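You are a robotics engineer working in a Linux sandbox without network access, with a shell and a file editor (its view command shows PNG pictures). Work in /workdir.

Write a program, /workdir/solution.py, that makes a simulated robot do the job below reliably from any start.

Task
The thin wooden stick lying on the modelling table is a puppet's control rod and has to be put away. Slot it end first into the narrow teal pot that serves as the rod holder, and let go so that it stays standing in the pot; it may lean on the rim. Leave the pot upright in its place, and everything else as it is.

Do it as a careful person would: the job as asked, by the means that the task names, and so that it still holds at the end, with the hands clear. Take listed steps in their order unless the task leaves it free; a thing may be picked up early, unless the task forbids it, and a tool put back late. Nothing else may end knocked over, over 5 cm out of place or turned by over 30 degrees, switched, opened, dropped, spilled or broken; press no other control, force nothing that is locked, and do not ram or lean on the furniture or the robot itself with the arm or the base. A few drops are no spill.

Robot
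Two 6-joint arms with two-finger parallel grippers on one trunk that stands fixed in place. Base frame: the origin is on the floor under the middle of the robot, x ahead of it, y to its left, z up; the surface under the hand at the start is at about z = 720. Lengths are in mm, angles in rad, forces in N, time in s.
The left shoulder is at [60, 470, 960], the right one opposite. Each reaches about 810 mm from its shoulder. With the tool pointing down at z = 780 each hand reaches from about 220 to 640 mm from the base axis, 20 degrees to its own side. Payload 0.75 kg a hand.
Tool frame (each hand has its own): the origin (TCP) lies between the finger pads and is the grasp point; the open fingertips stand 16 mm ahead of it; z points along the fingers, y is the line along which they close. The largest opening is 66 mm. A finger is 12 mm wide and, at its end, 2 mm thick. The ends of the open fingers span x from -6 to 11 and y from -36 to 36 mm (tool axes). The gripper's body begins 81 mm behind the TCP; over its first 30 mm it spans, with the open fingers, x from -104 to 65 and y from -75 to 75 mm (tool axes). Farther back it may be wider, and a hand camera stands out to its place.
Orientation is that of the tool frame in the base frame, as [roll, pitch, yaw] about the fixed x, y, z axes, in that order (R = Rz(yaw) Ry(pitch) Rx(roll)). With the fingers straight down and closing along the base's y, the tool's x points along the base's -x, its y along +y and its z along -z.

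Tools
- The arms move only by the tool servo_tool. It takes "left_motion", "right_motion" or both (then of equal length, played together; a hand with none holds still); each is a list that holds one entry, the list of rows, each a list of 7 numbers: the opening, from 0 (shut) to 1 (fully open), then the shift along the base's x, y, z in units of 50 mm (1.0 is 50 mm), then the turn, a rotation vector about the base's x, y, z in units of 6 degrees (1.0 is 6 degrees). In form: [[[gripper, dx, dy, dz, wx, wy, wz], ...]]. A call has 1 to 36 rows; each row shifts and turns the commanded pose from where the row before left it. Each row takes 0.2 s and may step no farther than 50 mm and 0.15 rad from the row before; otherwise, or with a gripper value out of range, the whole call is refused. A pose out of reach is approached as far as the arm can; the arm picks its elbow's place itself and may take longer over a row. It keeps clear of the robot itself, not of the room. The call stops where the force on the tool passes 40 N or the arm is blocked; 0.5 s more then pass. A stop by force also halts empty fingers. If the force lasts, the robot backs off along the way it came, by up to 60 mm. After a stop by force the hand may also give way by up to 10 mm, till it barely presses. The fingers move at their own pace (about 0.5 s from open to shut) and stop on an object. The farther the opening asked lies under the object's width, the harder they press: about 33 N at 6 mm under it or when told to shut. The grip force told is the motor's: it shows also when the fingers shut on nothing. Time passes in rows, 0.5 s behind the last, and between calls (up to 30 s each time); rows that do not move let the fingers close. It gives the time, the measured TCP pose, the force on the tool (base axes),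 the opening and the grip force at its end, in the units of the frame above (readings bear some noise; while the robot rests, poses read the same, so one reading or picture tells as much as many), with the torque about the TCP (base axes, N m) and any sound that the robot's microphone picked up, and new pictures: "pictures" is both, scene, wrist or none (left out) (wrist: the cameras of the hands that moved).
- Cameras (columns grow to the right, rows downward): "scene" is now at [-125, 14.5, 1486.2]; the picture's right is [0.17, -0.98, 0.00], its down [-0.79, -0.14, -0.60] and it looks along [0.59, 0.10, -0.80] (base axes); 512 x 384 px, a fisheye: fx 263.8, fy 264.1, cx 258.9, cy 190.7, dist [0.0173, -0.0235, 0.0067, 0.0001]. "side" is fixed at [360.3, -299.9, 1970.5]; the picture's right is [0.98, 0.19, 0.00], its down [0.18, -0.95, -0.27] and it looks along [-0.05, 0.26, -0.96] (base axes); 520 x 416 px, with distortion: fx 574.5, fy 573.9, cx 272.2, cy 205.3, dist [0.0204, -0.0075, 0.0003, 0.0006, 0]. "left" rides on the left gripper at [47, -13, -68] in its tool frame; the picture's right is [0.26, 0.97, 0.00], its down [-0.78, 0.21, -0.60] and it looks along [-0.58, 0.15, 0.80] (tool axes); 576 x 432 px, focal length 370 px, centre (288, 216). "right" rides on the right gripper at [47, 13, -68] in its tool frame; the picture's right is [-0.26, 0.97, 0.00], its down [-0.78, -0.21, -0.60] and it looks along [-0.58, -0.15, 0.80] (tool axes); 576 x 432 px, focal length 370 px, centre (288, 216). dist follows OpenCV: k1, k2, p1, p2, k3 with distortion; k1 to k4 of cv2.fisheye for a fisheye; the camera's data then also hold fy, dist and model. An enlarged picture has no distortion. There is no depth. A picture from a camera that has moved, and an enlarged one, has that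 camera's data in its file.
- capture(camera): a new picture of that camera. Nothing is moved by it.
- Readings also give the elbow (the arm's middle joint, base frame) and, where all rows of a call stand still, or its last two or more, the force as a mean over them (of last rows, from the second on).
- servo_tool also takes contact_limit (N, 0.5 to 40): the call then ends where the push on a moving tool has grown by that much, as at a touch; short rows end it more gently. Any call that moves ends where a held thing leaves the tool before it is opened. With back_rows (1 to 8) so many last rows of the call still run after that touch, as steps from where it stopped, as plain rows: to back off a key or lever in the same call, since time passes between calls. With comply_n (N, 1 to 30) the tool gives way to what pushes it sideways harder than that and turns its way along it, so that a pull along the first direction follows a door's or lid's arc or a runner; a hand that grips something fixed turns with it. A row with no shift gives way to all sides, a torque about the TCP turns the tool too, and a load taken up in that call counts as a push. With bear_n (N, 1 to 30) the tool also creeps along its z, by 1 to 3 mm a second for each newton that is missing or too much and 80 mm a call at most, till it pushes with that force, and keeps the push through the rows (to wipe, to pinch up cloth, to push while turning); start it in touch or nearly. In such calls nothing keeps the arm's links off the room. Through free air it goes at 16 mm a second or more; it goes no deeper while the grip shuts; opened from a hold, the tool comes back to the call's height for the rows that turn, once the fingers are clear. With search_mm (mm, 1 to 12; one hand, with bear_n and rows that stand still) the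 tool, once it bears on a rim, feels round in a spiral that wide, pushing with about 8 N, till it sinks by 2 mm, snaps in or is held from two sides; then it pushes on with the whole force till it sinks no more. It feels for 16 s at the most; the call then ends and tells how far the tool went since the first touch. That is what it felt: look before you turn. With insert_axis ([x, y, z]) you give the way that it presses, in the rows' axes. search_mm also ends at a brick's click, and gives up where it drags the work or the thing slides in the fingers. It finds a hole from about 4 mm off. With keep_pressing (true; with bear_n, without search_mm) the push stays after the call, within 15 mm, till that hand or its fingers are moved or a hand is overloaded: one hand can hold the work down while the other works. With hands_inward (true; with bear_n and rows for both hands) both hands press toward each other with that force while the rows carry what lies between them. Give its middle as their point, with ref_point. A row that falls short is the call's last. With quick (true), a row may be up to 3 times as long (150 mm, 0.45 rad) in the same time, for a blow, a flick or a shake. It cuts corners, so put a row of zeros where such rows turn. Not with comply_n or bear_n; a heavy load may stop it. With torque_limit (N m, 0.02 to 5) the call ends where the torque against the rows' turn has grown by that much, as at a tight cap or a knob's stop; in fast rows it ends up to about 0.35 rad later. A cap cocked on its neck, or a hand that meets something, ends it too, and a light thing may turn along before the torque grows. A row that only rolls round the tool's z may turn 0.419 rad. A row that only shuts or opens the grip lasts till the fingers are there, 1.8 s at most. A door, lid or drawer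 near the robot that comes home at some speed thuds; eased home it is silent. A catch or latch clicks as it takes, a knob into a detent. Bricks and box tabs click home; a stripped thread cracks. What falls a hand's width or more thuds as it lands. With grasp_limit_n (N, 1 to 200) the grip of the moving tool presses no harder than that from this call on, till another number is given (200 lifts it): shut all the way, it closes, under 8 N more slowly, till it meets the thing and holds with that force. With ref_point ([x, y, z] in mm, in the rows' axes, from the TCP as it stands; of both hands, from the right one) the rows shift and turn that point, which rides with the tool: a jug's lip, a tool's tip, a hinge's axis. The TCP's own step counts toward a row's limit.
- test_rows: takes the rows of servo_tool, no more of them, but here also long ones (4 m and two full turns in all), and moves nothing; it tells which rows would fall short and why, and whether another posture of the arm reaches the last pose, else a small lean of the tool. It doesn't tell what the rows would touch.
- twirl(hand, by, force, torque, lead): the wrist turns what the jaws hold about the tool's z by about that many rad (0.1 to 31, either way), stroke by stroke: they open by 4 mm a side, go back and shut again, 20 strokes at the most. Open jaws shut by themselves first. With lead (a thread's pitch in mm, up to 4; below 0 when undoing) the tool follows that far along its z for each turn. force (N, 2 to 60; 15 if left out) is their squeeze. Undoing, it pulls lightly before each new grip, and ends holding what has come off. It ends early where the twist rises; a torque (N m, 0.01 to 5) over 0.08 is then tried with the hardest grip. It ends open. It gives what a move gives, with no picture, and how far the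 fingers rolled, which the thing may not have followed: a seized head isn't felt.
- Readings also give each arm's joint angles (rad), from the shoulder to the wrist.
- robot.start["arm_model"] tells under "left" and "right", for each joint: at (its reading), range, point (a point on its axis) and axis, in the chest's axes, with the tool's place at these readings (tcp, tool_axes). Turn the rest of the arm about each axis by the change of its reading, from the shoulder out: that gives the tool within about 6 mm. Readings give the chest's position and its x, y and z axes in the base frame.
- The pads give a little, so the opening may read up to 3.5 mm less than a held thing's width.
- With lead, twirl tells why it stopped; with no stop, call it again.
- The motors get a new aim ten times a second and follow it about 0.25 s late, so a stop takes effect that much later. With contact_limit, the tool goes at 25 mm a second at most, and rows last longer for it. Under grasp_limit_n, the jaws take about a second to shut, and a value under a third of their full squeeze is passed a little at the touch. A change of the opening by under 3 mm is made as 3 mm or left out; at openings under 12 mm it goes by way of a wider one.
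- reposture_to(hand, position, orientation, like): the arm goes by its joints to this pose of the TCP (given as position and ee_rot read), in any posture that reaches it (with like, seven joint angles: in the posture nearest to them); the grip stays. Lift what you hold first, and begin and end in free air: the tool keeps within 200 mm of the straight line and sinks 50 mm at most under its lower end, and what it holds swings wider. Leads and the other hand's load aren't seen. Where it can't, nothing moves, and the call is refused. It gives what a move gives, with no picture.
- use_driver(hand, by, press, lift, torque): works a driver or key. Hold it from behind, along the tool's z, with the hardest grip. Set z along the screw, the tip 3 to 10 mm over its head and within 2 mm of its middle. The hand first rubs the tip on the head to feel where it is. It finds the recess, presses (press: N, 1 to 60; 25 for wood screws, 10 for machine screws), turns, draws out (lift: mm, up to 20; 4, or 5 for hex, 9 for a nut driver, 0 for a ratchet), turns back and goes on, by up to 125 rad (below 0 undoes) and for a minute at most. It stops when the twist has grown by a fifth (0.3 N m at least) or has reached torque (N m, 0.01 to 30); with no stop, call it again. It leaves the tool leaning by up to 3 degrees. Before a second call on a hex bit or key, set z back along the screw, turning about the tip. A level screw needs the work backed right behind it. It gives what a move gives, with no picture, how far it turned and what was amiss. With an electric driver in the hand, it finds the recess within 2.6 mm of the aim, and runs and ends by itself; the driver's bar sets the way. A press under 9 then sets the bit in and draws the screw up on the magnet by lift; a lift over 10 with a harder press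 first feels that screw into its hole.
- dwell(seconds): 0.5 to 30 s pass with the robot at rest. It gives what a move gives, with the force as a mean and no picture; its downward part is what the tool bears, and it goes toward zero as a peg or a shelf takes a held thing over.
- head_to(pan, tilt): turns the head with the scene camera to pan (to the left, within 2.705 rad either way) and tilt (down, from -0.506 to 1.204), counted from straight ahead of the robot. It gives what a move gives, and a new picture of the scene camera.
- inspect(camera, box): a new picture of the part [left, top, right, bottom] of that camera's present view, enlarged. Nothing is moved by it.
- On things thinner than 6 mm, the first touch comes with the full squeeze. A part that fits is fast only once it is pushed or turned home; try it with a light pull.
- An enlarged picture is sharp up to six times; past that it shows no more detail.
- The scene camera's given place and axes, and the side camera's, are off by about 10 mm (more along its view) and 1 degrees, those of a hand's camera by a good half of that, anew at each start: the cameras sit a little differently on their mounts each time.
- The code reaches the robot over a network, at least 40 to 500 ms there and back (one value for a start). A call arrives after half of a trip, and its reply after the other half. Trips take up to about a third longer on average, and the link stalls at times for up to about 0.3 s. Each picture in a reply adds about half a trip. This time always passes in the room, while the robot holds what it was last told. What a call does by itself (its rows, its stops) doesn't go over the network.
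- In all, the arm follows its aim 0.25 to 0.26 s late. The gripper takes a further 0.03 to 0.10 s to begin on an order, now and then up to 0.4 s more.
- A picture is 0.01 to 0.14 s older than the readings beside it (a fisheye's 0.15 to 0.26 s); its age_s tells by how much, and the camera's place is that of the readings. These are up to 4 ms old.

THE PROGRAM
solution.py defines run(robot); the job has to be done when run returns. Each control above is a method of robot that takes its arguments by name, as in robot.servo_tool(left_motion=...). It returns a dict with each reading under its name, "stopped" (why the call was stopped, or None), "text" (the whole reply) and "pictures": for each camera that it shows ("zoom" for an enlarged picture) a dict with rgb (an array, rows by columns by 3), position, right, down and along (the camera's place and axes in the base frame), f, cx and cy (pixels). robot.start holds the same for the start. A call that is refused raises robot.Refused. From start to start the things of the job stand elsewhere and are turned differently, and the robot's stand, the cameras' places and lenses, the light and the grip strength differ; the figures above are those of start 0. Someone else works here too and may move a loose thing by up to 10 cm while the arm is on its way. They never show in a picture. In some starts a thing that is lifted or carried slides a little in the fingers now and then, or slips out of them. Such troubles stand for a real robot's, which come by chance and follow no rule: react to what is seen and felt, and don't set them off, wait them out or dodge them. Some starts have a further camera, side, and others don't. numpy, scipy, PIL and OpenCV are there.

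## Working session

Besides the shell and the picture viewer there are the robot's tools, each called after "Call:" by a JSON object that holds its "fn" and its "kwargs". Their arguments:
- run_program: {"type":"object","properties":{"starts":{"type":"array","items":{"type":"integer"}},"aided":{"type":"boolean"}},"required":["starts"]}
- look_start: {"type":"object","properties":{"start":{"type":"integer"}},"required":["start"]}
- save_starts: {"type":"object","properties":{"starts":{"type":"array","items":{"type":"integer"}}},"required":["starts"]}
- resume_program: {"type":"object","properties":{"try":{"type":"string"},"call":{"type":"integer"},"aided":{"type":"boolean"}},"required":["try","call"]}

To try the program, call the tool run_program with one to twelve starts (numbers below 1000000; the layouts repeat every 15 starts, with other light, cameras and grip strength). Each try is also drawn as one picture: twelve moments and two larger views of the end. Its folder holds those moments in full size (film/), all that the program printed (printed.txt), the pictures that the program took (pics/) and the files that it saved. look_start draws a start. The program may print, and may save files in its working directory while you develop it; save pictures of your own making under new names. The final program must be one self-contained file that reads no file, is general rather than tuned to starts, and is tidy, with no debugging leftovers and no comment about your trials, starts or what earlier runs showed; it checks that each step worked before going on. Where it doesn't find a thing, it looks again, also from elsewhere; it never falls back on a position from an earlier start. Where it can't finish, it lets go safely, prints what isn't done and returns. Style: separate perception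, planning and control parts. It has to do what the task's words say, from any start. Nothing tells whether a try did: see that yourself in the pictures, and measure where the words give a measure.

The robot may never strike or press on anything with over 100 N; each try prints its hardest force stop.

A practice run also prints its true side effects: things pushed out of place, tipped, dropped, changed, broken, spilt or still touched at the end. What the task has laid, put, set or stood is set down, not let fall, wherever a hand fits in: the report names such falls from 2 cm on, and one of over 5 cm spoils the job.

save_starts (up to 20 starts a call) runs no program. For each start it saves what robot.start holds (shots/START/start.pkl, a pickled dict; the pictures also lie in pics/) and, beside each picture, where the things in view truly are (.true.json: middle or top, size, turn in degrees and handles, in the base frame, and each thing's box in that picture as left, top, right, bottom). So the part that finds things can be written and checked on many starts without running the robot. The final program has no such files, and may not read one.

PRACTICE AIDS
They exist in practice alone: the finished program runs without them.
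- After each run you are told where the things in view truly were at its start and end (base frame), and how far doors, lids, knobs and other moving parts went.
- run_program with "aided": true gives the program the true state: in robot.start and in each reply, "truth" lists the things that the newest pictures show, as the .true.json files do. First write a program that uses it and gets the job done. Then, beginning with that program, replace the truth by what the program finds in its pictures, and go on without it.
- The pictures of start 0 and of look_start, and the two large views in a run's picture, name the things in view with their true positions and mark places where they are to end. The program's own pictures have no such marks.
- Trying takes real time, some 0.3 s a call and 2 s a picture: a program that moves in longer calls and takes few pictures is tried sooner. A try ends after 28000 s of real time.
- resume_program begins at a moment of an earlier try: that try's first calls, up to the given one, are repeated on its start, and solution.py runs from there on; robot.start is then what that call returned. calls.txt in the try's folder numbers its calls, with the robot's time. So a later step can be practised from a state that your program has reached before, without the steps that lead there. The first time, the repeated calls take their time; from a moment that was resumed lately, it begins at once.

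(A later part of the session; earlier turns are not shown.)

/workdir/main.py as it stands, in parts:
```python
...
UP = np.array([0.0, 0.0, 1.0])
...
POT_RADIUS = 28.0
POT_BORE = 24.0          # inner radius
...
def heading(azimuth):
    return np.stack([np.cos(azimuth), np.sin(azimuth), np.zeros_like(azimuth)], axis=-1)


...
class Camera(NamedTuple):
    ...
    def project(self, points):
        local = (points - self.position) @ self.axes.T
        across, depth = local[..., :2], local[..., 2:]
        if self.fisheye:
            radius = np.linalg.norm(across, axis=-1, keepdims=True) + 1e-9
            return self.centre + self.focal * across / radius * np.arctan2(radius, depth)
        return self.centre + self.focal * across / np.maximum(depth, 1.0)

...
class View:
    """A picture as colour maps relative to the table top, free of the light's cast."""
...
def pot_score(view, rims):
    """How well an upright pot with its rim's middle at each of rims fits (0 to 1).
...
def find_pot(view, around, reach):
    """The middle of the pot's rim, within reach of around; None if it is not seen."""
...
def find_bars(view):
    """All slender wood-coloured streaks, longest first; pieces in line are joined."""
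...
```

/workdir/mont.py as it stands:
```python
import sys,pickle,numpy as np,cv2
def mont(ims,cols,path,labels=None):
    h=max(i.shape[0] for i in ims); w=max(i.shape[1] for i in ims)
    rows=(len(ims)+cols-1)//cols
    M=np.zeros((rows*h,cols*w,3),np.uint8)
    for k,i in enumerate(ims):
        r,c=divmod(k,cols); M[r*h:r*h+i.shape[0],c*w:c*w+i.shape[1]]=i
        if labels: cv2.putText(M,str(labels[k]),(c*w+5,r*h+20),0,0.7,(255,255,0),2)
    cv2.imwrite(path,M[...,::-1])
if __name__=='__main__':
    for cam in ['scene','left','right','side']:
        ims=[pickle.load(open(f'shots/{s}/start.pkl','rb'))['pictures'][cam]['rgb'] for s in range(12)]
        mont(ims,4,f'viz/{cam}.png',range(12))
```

Call:
{"fn": "run_program", "kwargs": {"starts": [0,2], "aided": true}}

```text
start 0: the program ran to its end; ended at 194 s after 164 calls; force stops 1, the hardest at 58 N; side effects: stirrer is still touched; picture: runs/003_start0/film.png
truly, at the start (base frame, mm): stirring stick middle [360.0, -105.0, 724.0], turned 0.0 degrees; stirrer pot middle [471.0, 123.0, 760.0], turned 99.0 degrees
truly, at the end (base frame, mm): stirring stick middle [342.0, -80.0, 768.0], turned 1.0 degrees; stirrer pot middle [471.0, 123.0, 760.0], turned 99.0 degrees; chintz square middle [382.0, -372.0, 721.0], its own corners [[282.0, -249.0, 721.0], [257.0, -465.0, 721.0], [476.0, -491.0, 722.0], [500.0, -274.0, 721.0]], 100% lying open; clay bird whistle middle [623.0, 258.0, 757.0], turned -76.0 degrees; puppet pony middle [750.0, -63.0, 775.0], turned -90.0 degrees; glue bottle middle [680.0, -350.0, 780.0], turned -90.0 degrees
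718.0, 729.0] pot [471.0, 123.0]
   #142 inspect scene | stick [346.0, -84.0, 724.0] yaw 1.0 tilt 90 z [718.0, 729.0] pot [471.0, 123.0]
   #143 head_to  | stick [346.0, -84.0, 724.0] yaw 1.0 tilt 90 z [718.0, 729.0] pot [471.0, 123.0]
   #144 inspect scene | stick [346.0, -84.0, 724.0] yaw 1.0 tilt 90 z [718.0, 729.0] pot [471.0, 123.0]
   #145 l n23 d[  -1. -326. -152.] -> [329.5, 16.9, 893.3] F[-8.5, 12.0, 0.5] w65.9 
   #146 l n6 d[   4.   -9. -100.] -> [335.9, 3.9, 798.0] F[2.5, -1.9, 5.2] w65.9 
   #147 capture left | stick [346.0, -84.0, 724.0] yaw 1.0 tilt 90 z [718.0, 729.0] pot [471.0, 123.0]
inspect False [341.52 -15.37 724.  ] [0.05 1.   0.  ] 7.596958149682732 [-7.54  3.86  3.37]
   #148 l n2 d[ 8. 33. -5.] -> [340.9, 36.9, 780.8] F[6.9, -8.8, -3.5] w65.9 
   #149 l n1 d[ 3.  0. 12.] -> [342.5, 39.8, 784.6] F[9.4, -12.5, -8.3] w65.9 
   #150 capture left | stick [346.0, -84.0, 724.0] yaw 1.0 tilt 90 z [718.0, 729.0] pot [471.0, 123.0]
inspect False [339.87  14.75 724.  ] [0.05 1.   0.  ] 3.223263462969797 [-6.84  3.7   3.55]
   #151 l n2 d[-0. 27.  8.] -> [341.6, 66.4, 794.8] F[10.5, -11.8, -7.0] w65.9 
   #152 capture left | stick [346.0, -84.0, 724.0] yaw 1.0 tilt 90 z [718.0, 729.0] pot [471.0, 123.0]
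inspect True [337.73   9.8  724.  ] [0.05 1.   0.  ] 35.09782015847148 [-7.25  3.75  3.48]
   #153 l n6 d[ -6. -99. -32.] -> [340.2, -31.1, 776.9] F[-3.4, 7.6, 4.1] w43.0 
   #154 l n1 d[ -5.  -2. -14.] -> [335.5, -31.9, 762.5] F[-8.7, 15.2, 4.1] w43.0 
   #155 capture left | stick [346.0, -84.0, 724.0] yaw 1.0 tilt 90 z [718.0, 729.0] pot [471.0, 123.0]
hover False [343.94   9.47 724.  ] [0.05 1.   0.  ]
   #156 l n1 d[  6.  -1. -13.] -> [338.2, -34.6, 749.7] F[-11.6, 15.1, 4.9] w43.0 
   #157 l n1 d[ 0.  0. -4.] -> [338.1, -34.1, 745.2] F[-9.5, 12.5, 6.1] w43.0 
   #158 l n1 d[ 0.  0. -4.] -> [338.1, -34.2, 742.1] F[-7.8, 10.7, 6.8] w43.0 
   #159 l n1 d[ 0.  0. -4.] -> [338.0, -33.7, 737.3] F[-8.1, 11.7, 6.4] w43.0 
   #160 l n1 d[ 0.  0. -4.] -> [338.0, -33.9, 735.3] F[-10.7, 14.7, 8.2] w42.9 
   #161 l n1 d[ 0.  0. -4.] -> [339.2, -35.1, 735.0] F[-11.2, 15.6, 12.5] w42.6 
   #162 l n3 d[0. 0. 0.] -> [342.9, -35.0, 734.3] F[-8.2, 14.3, 8.0] w6.2 
gripped [ 1.23 -2.04 -3.58] 6.2
   #163 l n6 d[ 0.  0. 70.] -> [338.4, -30.9, 778.2] F[8.1, -10.3, -8.3] w6.2 
   #164 inspect scene | stick [342.0, -80.0, 768.0] yaw 1.0 tilt 90 z [762.0, 773.0] pot [471.0, 123.0]
Setback: the pot is not where it was.
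Not done: the rod does not stand in the pot.

start 2: the program ran to its end; ended at 201 s after 124 calls; force stops 2, the hardest at 58 N; side effects: none; picture: runs/003_start2/film.png
truly, at the start (base frame, mm): stirring stick middle [360.0, -105.0, 724.0], turned 0.0 degrees; stirrer pot middle [547.0, -102.0, 760.0], turned 100.0 degrees; chintz square middle [382.0, -372.0, 721.0], its own corners [[282.0, -249.0, 721.0], [257.0, -465.0, 721.0], [476.0, -491.0, 722.0], [500.0, -274.0, 721.0]], 100% lying open; glue bottle middle [680.0, -350.0, 780.0], turned -90.0 degrees
truly, at the end (base frame, mm): stirring stick middle [527.0, -100.0, 801.0], turned 123.0 degrees; stirrer pot middle [547.0, -102.0, 760.0], turned 100.0 degrees; soft clay lump middle [378.0, 452.0, 737.0]; chintz square middle [382.0, -372.0, 721.0], its own corners [[282.0, -249.0, 721.0], [257.0, -465.0, 721.0], [476.0, -491.0, 722.0], [500.0, -274.0, 721.0]], 100% lying open; clay bird whistle middle [615.0, 404.0, 757.0], turned -79.0 degrees; clay bird whistle middle [623.0, 258.0, 757.0], turned -76.0 degrees; glue bottle middle [680.0, -350.0, 780.0], turned -90.0 degrees; clay bird whistle middle [617.0, 558.0, 757.0], turned -81.0 degrees
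] w6.1 
   #104 r n2 d[ 6. -0. 27.] -> [531.8, -112.6, 950.6] F[-2.6, -0.9, -8.9] w6.1 
   #105 inspect scene | stick [541.0, -102.0, 910.0] yaw 126.0 tilt 4 z [825.0, 995.0] pot [547.0, -102.0]
   #106 capture left | stick [542.0, -102.0, 910.0] yaw 126.0 tilt 4 z [825.0, 995.0] pot [547.0, -102.0]
measure 2 [True, True] tip-rim [-16.73   2.5   43.19] axis [ 0.31 -0.04  0.95] miss 0.2 change [-17.17   1.71  24.34] rim [ 562.93 -116.61  800.  ]
   #107 r n6 d[-16.   2. -33.] -> [521.8, -112.1, 944.7] F[4.4, 2.0, 5.7] w6.1 
   #108 r n2 d[ -6.   2. -27.] -> [516.3, -109.9, 919.2] F[3.9, 0.5, 6.2] w6.1 
   #109 inspect scene | stick [536.0, -100.0, 881.0] yaw 125.0 tilt 22 z [801.0, 962.0] pot [547.0, -102.0]
   #110 capture left | stick [536.0, -100.0, 881.0] yaw 125.0 tilt 22 z [800.0, 962.0] pot [547.0, -102.0]
measure 2 [True, True] tip-rim [24.63 -2.07  3.39] axis [-0.31  0.04  0.95] miss 0.2 change [ 24.08  -3.   -18.41] rim [ 562.94 -116.59  800.  ]
   #111 r n6 d[14. -3. 33.] -> [524.4, -113.3, 924.5] F[-3.0, -0.9, -9.3] w6.1 
   #112 r n2 d[ 6.  0. 28.] -> [531.2, -112.3, 951.5] F[-1.8, -2.3, -8.3] w6.1 
   #113 inspect scene | stick [541.0, -102.0, 910.0] yaw 127.0 tilt 5 z [825.0, 995.0] pot [547.0, -102.0]
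   #114 capture left | stick [541.0, -101.0, 911.0] yaw 127.0 tilt 5 z [826.0, 996.0] pot [547.0, -102.0]
measure 2 [True, True] tip-rim [-16.85   2.73  44.25] axis [ 0.3  -0.04  0.95] miss 0.3 change [-17.34   2.47  25.08] rim [ 562.94 -116.82  800.  ]
   #115 r n6 d[-15.   1. -34.] -> [522.4, -111.8, 945.6] F[5.2, 1.7, 4.9] w6.1 
   #116 r n2 d[ -6.   1. -28.] -> [516.5, -110.5, 918.1] F[4.0, 1.9, 4.3] w6.1 
Setback: the rod could not be lined up with the pot.
   #117 l n23 d[-184.  204.   52.] -> [334.4, 332.2, 1018.6] F[13.5, -7.4, 2.5] w66.0 
   #118 r n1 d[ 0.  0. 32.] -> [513.5, -110.7, 926.4] F[3.2, 2.6, -7.7] w65.6 
   #119 r n36 d[-190. -154.   74.] -> [324.1, -264.1, 1014.3] F[-0.8, 0.7, -9.5] w65.6 
   #120 r n6 d[  7. -74.  20.] -> [330.9, -336.4, 1034.2] F[1.1, 0.9, -7.2] w65.6 
   #121 head_to  | stick [527.0, -100.0, 801.0] yaw 123.0 tilt 28 z [723.0, 879.0] pot [547.0, -102.0]
   #122 inspect scene | stick [527.0, -100.0, 801.0] yaw 123.0 tilt 28 z [723.0, 879.0] pot [547.0, -102.0]
   #123 inspect scene | stick [527.0, -100.0, 801.0] yaw 123.0 tilt 28 z [723.0, 879.0] pot [547.0, -102.0]
   #124 inspect scene | stick [527.0, -100.0, 801.0] yaw 123.0 tilt 28 z [723.0, 879.0] pot [547.0, -102.0]
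Done: the rod stands in the pot.
```

```bash
cd /workdir; grep -v -E 'head_to|inspect scene' runs/003_start0/printed.txt | head -48 | cut -c1-210; echo; grep -E '^[a-zA-Z]' runs/003_start2/printed.txt | head -30| cut -c1-210
```

```text
   #1 l n12 d[ 61. 228. -50.] -> [330.1, 337.8, 1019.5] F[12.1, -6.8, 4.8] w65.9 
   #2 r n14 d[  54. -248.  -45.] -> [330.8, -337.2, 1020.4] F[11.9, 6.4, 4.6] w65.9 
   #9 r n29 d[  18.  111. -128.] -> [347.6, -230.1, 901.1] F[3.5, 0.7, 6.6] w65.9 
   #10 r n7 d[   1.    4. -108.] -> [348.1, -225.9, 792.2] F[3.1, 0.0, 5.7] w65.9 
   #11 capture right | stick [360.0, -105.0, 724.0] yaw 0.0 tilt 90 z [720.0, 728.0] pot [471.0, 123.0]
inspect True [ 358.3  -191.99  724.  ] [-0. -1.  0.] 17.573587491616067 [-0.25 -0.59 -3.45]
   #12 r n5 d[ 10.  79. -30.] -> [354.4, -150.9, 758.6] F[-10.0, -8.4, 5.2] w43.0 
   #13 r n1 d[4. 4. 4.] -> [359.4, -146.2, 762.4] F[-11.1, -9.6, 5.3] w43.0 
   #14 capture right | stick [360.0, -105.0, 724.0] yaw 0.0 tilt 90 z [720.0, 728.0] pot [471.0, 123.0]
hover False [ 358.93 -191.99  724.  ] [-0. -1.  0.]
   #15 r n1 d[ -0.  -1. -13.] -> [359.0, -144.0, 751.8] F[-3.4, -1.6, 5.9] w43.0 
   #16 r n1 d[ 0.  0. -4.] -> [359.1, -144.0, 748.1] F[-2.1, -0.6, 6.3] w43.0 
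   #17 r n1 d[ 0.  0. -4.] -> [358.9, -144.2, 743.7] F[-2.1, -1.4, 6.0] w43.0 
   #18 r n1 d[ 0.  0. -4.] -> [358.5, -144.6, 739.3] F[-3.5, -3.4, 6.0] w43.0 
   #19 r n1 d[ 0.  0. -4.] -> [358.6, -144.6, 738.3] F[-6.9, -6.3, 13.9] w43.5 
   #20 r n1 d[ 0.  0. -4.] -> [359.0, -144.6, 738.2] F[-9.8, -10.9, 22.7] w44.0 
   #21 r n3 d[0. 0. 0.] -> [358.2, -143.9, 738.5] F[2.9, 0.5, 1.1] w33.8 stopped in row 1 (right hand): the force on the tool passed its limit at 58 N (the readings are from after the stop); the commanded pose 
Setback: the right arm stopped in row 1 (right hand): the force on the tool passed its limit at 58 N (the readings are from after the stop); the commanded pose is now the measured one.
   #22 r n7 d[  0.   0. 211.] -> [355.9, -142.9, 935.5] F[-0.7, -0.9, -9.5] w65.9 
   #23 r n25 d[ -26. -195.   84.] -> [334.2, -332.9, 1034.0] F[13.8, 9.0, 3.6] w65.9 
   #30 l n22 d[  12. -350. -127.] -> [339.5, -5.5, 889.1] F[-9.3, 13.2, 1.3] w65.9 
   #31 l n6 d[  2.  -7. -96.] -> [344.2, -15.3, 797.8] F[2.6, -1.8, 5.7] w65.9 
   #32 capture left | stick [355.0, -104.0, 724.0] yaw 1.0 tilt 90 z [718.0, 729.0] pot [471.0, 123.0]
inspect False [350.32 -35.11 724.  ] [0.05 1.   0.  ] 8.177390158829317 [-7.1   4.16  2.82]
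   #33 l n2 d[ 9. 33. -5.] -> [348.0, 18.1, 775.7] F[7.3, -11.2, -6.9] w65.9 
   #34 l n2 d[ 5. -1. 17.] -> [350.7, 20.6, 786.4] F[1.9, -4.7, -8.4] w65.9 
   #35 capture left | stick [355.0, -104.0, 724.0] yaw 1.0 tilt 90 z [718.0, 729.0] pot [471.0, 123.0]
inspect False [348.22  -4.97 724.  ] [0.05 1.   0.  ] 3.6313643105635847 [-7.16  3.01  3.94]
   #36 l n2 d[ 0. 27.  6.] -> [351.6, 45.1, 796.8] F[11.5, -13.4, -7.0] w65.9 
   #37 capture left | stick [355.0, -104.0, 724.0] yaw 1.0 tilt 90 z [718.0, 729.0] pot [471.0, 123.0]
inspect True [347.06  -9.78 724.  ] [0.05 1.   0.  ] 34.87727663548558 [-7.35  4.3   3.48]
   #38 l n6 d[ -7. -97. -34.] -> [349.3, -50.8, 777.2] F[-9.8, 15.8, 4.0] w43.0 
   #39 l n1 d[ -4.  -1. -14.] -> [344.7, -52.3, 763.6] F[-10.5, 17.3, 3.7] w43.0 
   #40 capture left | stick [355.0, -104.0, 724.0] yaw 1.0 tilt 90 z [718.0, 729.0] pot [471.0, 123.0]
hover False [353.15 -10.09 724.  ] [0.05 1.   0.  ]
   #41 l n1 d[  6.  -0. -14.] -> [347.2, -53.5, 749.5] F[-11.7, 15.2, 4.5] w43.0 
   #42 l n1 d[ 0.  0. -4.] -> [347.6, -53.2, 746.0] F[-9.5, 13.1, 6.4] w43.0 
   #43 l n1 d[ 0.  0. -4.] -> [347.4, -52.7, 741.4] F[-10.2, 13.4, 7.2] w43.0 
   #44 l n1 d[ 0.  0. -4.] -> [347.4, -52.7, 736.7] F[-9.8, 13.6, 6.8] w43.0 
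   #45 l n1 d[ 0.  0. -4.] -> [347.7, -52.7, 735.0] F[-10.9, 14.3, 8.1] w42.9 
   #46 l n1 d[ 0.  0. -4.] -> [349.1, -53.9, 735.0] F[-11.4, 17.7, 12.1] w42.6 
   #47 l n3 d[0. 0. 0.] -> [353.1, -54.0, 734.1] F[-10.7, 16.1, 7.7] w6.2 
gripped [ 2.09 -1.48 -3.78] 6.2
   #48 l n6 d[ 0.  0. 70.] -> [348.9, -48.4, 775.8] F[6.0, -8.4, -8.6] w6.2 
Setback: the pot is not where it was.
   #50 l n5 d[  0.   0. 174.] -> [353.0, -56.2, 946.1] F[-0.4, 0.7, -7.2] w65.9 
   #51 l n21 d[-23. 395.  74.] -> [333.4, 332.8, 1047.2] F[11.1, -7.0, 3.5] w65.9 
   #58 l n22 d[   6. -340. -154.] -> [333.8, 2.0, 892.4] F[-8.9, 13.5, 1.0] w65.9 

inspect True [ 360.5  -191.56  724.  ] [-0.01 -1.    0.  ] 16.862663641020966 [-5.63  2.06  8.19]
Setback: the rod is not where it was.
inspect True [ 371.22 -120.4   724.  ] [-0.04 -1.    0.  ] 14.788785879099226 [-5.96  2.04  7.5 ]
hover False [ 370.48 -120.38  724.  ] [-0.03 -1.    0.  ]
Setback: the right arm stopped in row 1 (right hand): the force on the tool passed its limit at 58 N (the readings are from after the stop); the commanded pose is now the measured one.
inspect True [ 367.43 -119.13  724.  ] [-0.03 -1.    0.  ] 14.4648702038827 [-5.55  2.15  7.78]
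hover False [ 366.76 -119.11  724.  ] [-0.03 -1.    0.  ]
Setback: the right arm stopped in row 1 (right hand): the force on the tool passed its limit at 48 N (the readings are from after the stop); the commanded pose is now the measured one.
inspect True [ 362.32 -117.29  724.  ] [-0.03 -1.    0.  ] 15.027354362494858 [-5.45  2.18  7.69]
hover False [ 361.9  -117.28  724.  ] [-0.03 -1.    0.  ]
gripped [-0.03  5.32 -0.44] 6.1
measure 2 [True, True] tip-rim [ 23.03 -16.26  44.74] axis [0.09 0.07 0.99] miss 2.7 change [ 19.4  -19.14  -5.54] rim [ 563.63 -116.76  800.  ]
measure 2 [True, True] tip-rim [-23.43   6.33  40.07] axis [ 0.35 -0.07  0.93] miss 1.0 change [-23.26   4.15  19.58] rim [ 563.28 -117.22  800.  ]
measure 2 [True, True] tip-rim [28.25 -4.07  2.78] axis [-0.35  0.06  0.94] miss 0.3 change [ 28.75  -3.68 -18.18] rim [ 563.64 -116.47  800.  ]
measure 2 [True, True] tip-rim [-11.53   8.82  42.09] axis [ 0.27 -0.11  0.96] miss 0.2 change [-12.39   7.76  22.54] rim [ 563.28 -116.93  800.  ]
measure 2 [True, True] tip-rim [21.91 -3.7   4.  ] axis [-0.31  0.06  0.95] miss 0.3 change [ 21.6   -3.64 -16.32] rim [ 563.29 -116.4   800.  ]
measure 2 [True, True] tip-rim [-16.73   2.5   43.19] axis [ 0.31 -0.04  0.95] miss 0.2 change [-17.17   1.71  24.34] rim [ 562.93 -116.61  800.  ]
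measure 2 [True, True] tip-rim [24.63 -2.07  3.39] axis [-0.31  0.04  0.95] miss 0.2 change [ 24.08  -3.   -18.41] rim [ 562.94 -116.59  800.  ]
measure 2 [True, True] tip-rim [-16.85   2.73  44.25] axis [ 0.3  -0.04  0.95] miss 0.3 change [-17.34   2.47  25.08] rim [ 562.94 -116.82  800.  ]
Setback: the rod could not be lined up with the pot.
Done: the rod stands in the pot.
```

```bash
cd /workdir; cat > dv.py <<'E'
import pickle,sys,numpy as np,cv2
from main import *
from mont import mont
np.set_printoptions(precision=2,suppress=True,linewidth=170)
def load(run):
    import glob
    return pickle.load(open(glob.glob(f'runs/{run}*/log.pkl')[0],'rb'))
def pic(log,n): return list(log[n-1][2]['pictures'].values())[0]
def truth(log,n): return {t['name']:t for t in log[n-1][2].get('truth') or []}
def draw(p,around,reach=150):
    v=View(p,around);im=p['rgb'].copy()
    im[v.wood]=(im[v.wood]*.6+np.array([255,0,255])*.4).astype(np.uint8)
    r=find_pot(v,around,reach)
    if r is not None:
        for rad,dz in((POT_RADIUS,0),(POT_BORE,0),(POT_RADIUS,-80)):
            cv2.polylines(im,[(v.camera.project(r+rad*heading(np.linspace(0,6.283,40))+dz*UP)*16).astype(np.int32)],True,(255,255,0),1,cv2.LINE_AA,4)
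    for b in find_bars(v):
        cv2.line(im,*[tuple(int(x) for x in e) for e in b.ends],(255,0,0),1)
    return im,v,r
if __name__=='__main__':
    start,log=load(sys.argv[1]);around=np.array([*map(float,sys.argv[2].split(',')),800.]);ims=[]
    for n in map(int,sys.argv[3:]):
        im,v,r=draw(pic(log,n),around);ims.append(im);print(n,r,None if r is None else np.ravel(pot_score(v,r[None])),v.camera.position)
    mont(ims,min(len(ims),3) if len(ims)!=4 else 2,'viz/a.png',sys.argv[3:])
E
python3 dv.py 003_start2 547,-102 105 106 109 110
```

```text
105 [ 555.59 -115.55  807.5 ] [1.   0.81] [-122.4    0.1 1487.7]
106 [ 531.36 -114.37  759.33] [0.98 0.51] [ 491.5  194.4 1018.2]
109 [ 555.59 -115.55  807.5 ] [0.97 0.83] [-122.4    0.1 1487.7]
110 [ 531.5  -114.16  759.13] [0.83 0.43] [ 491.6  194.2 1017.8]
```

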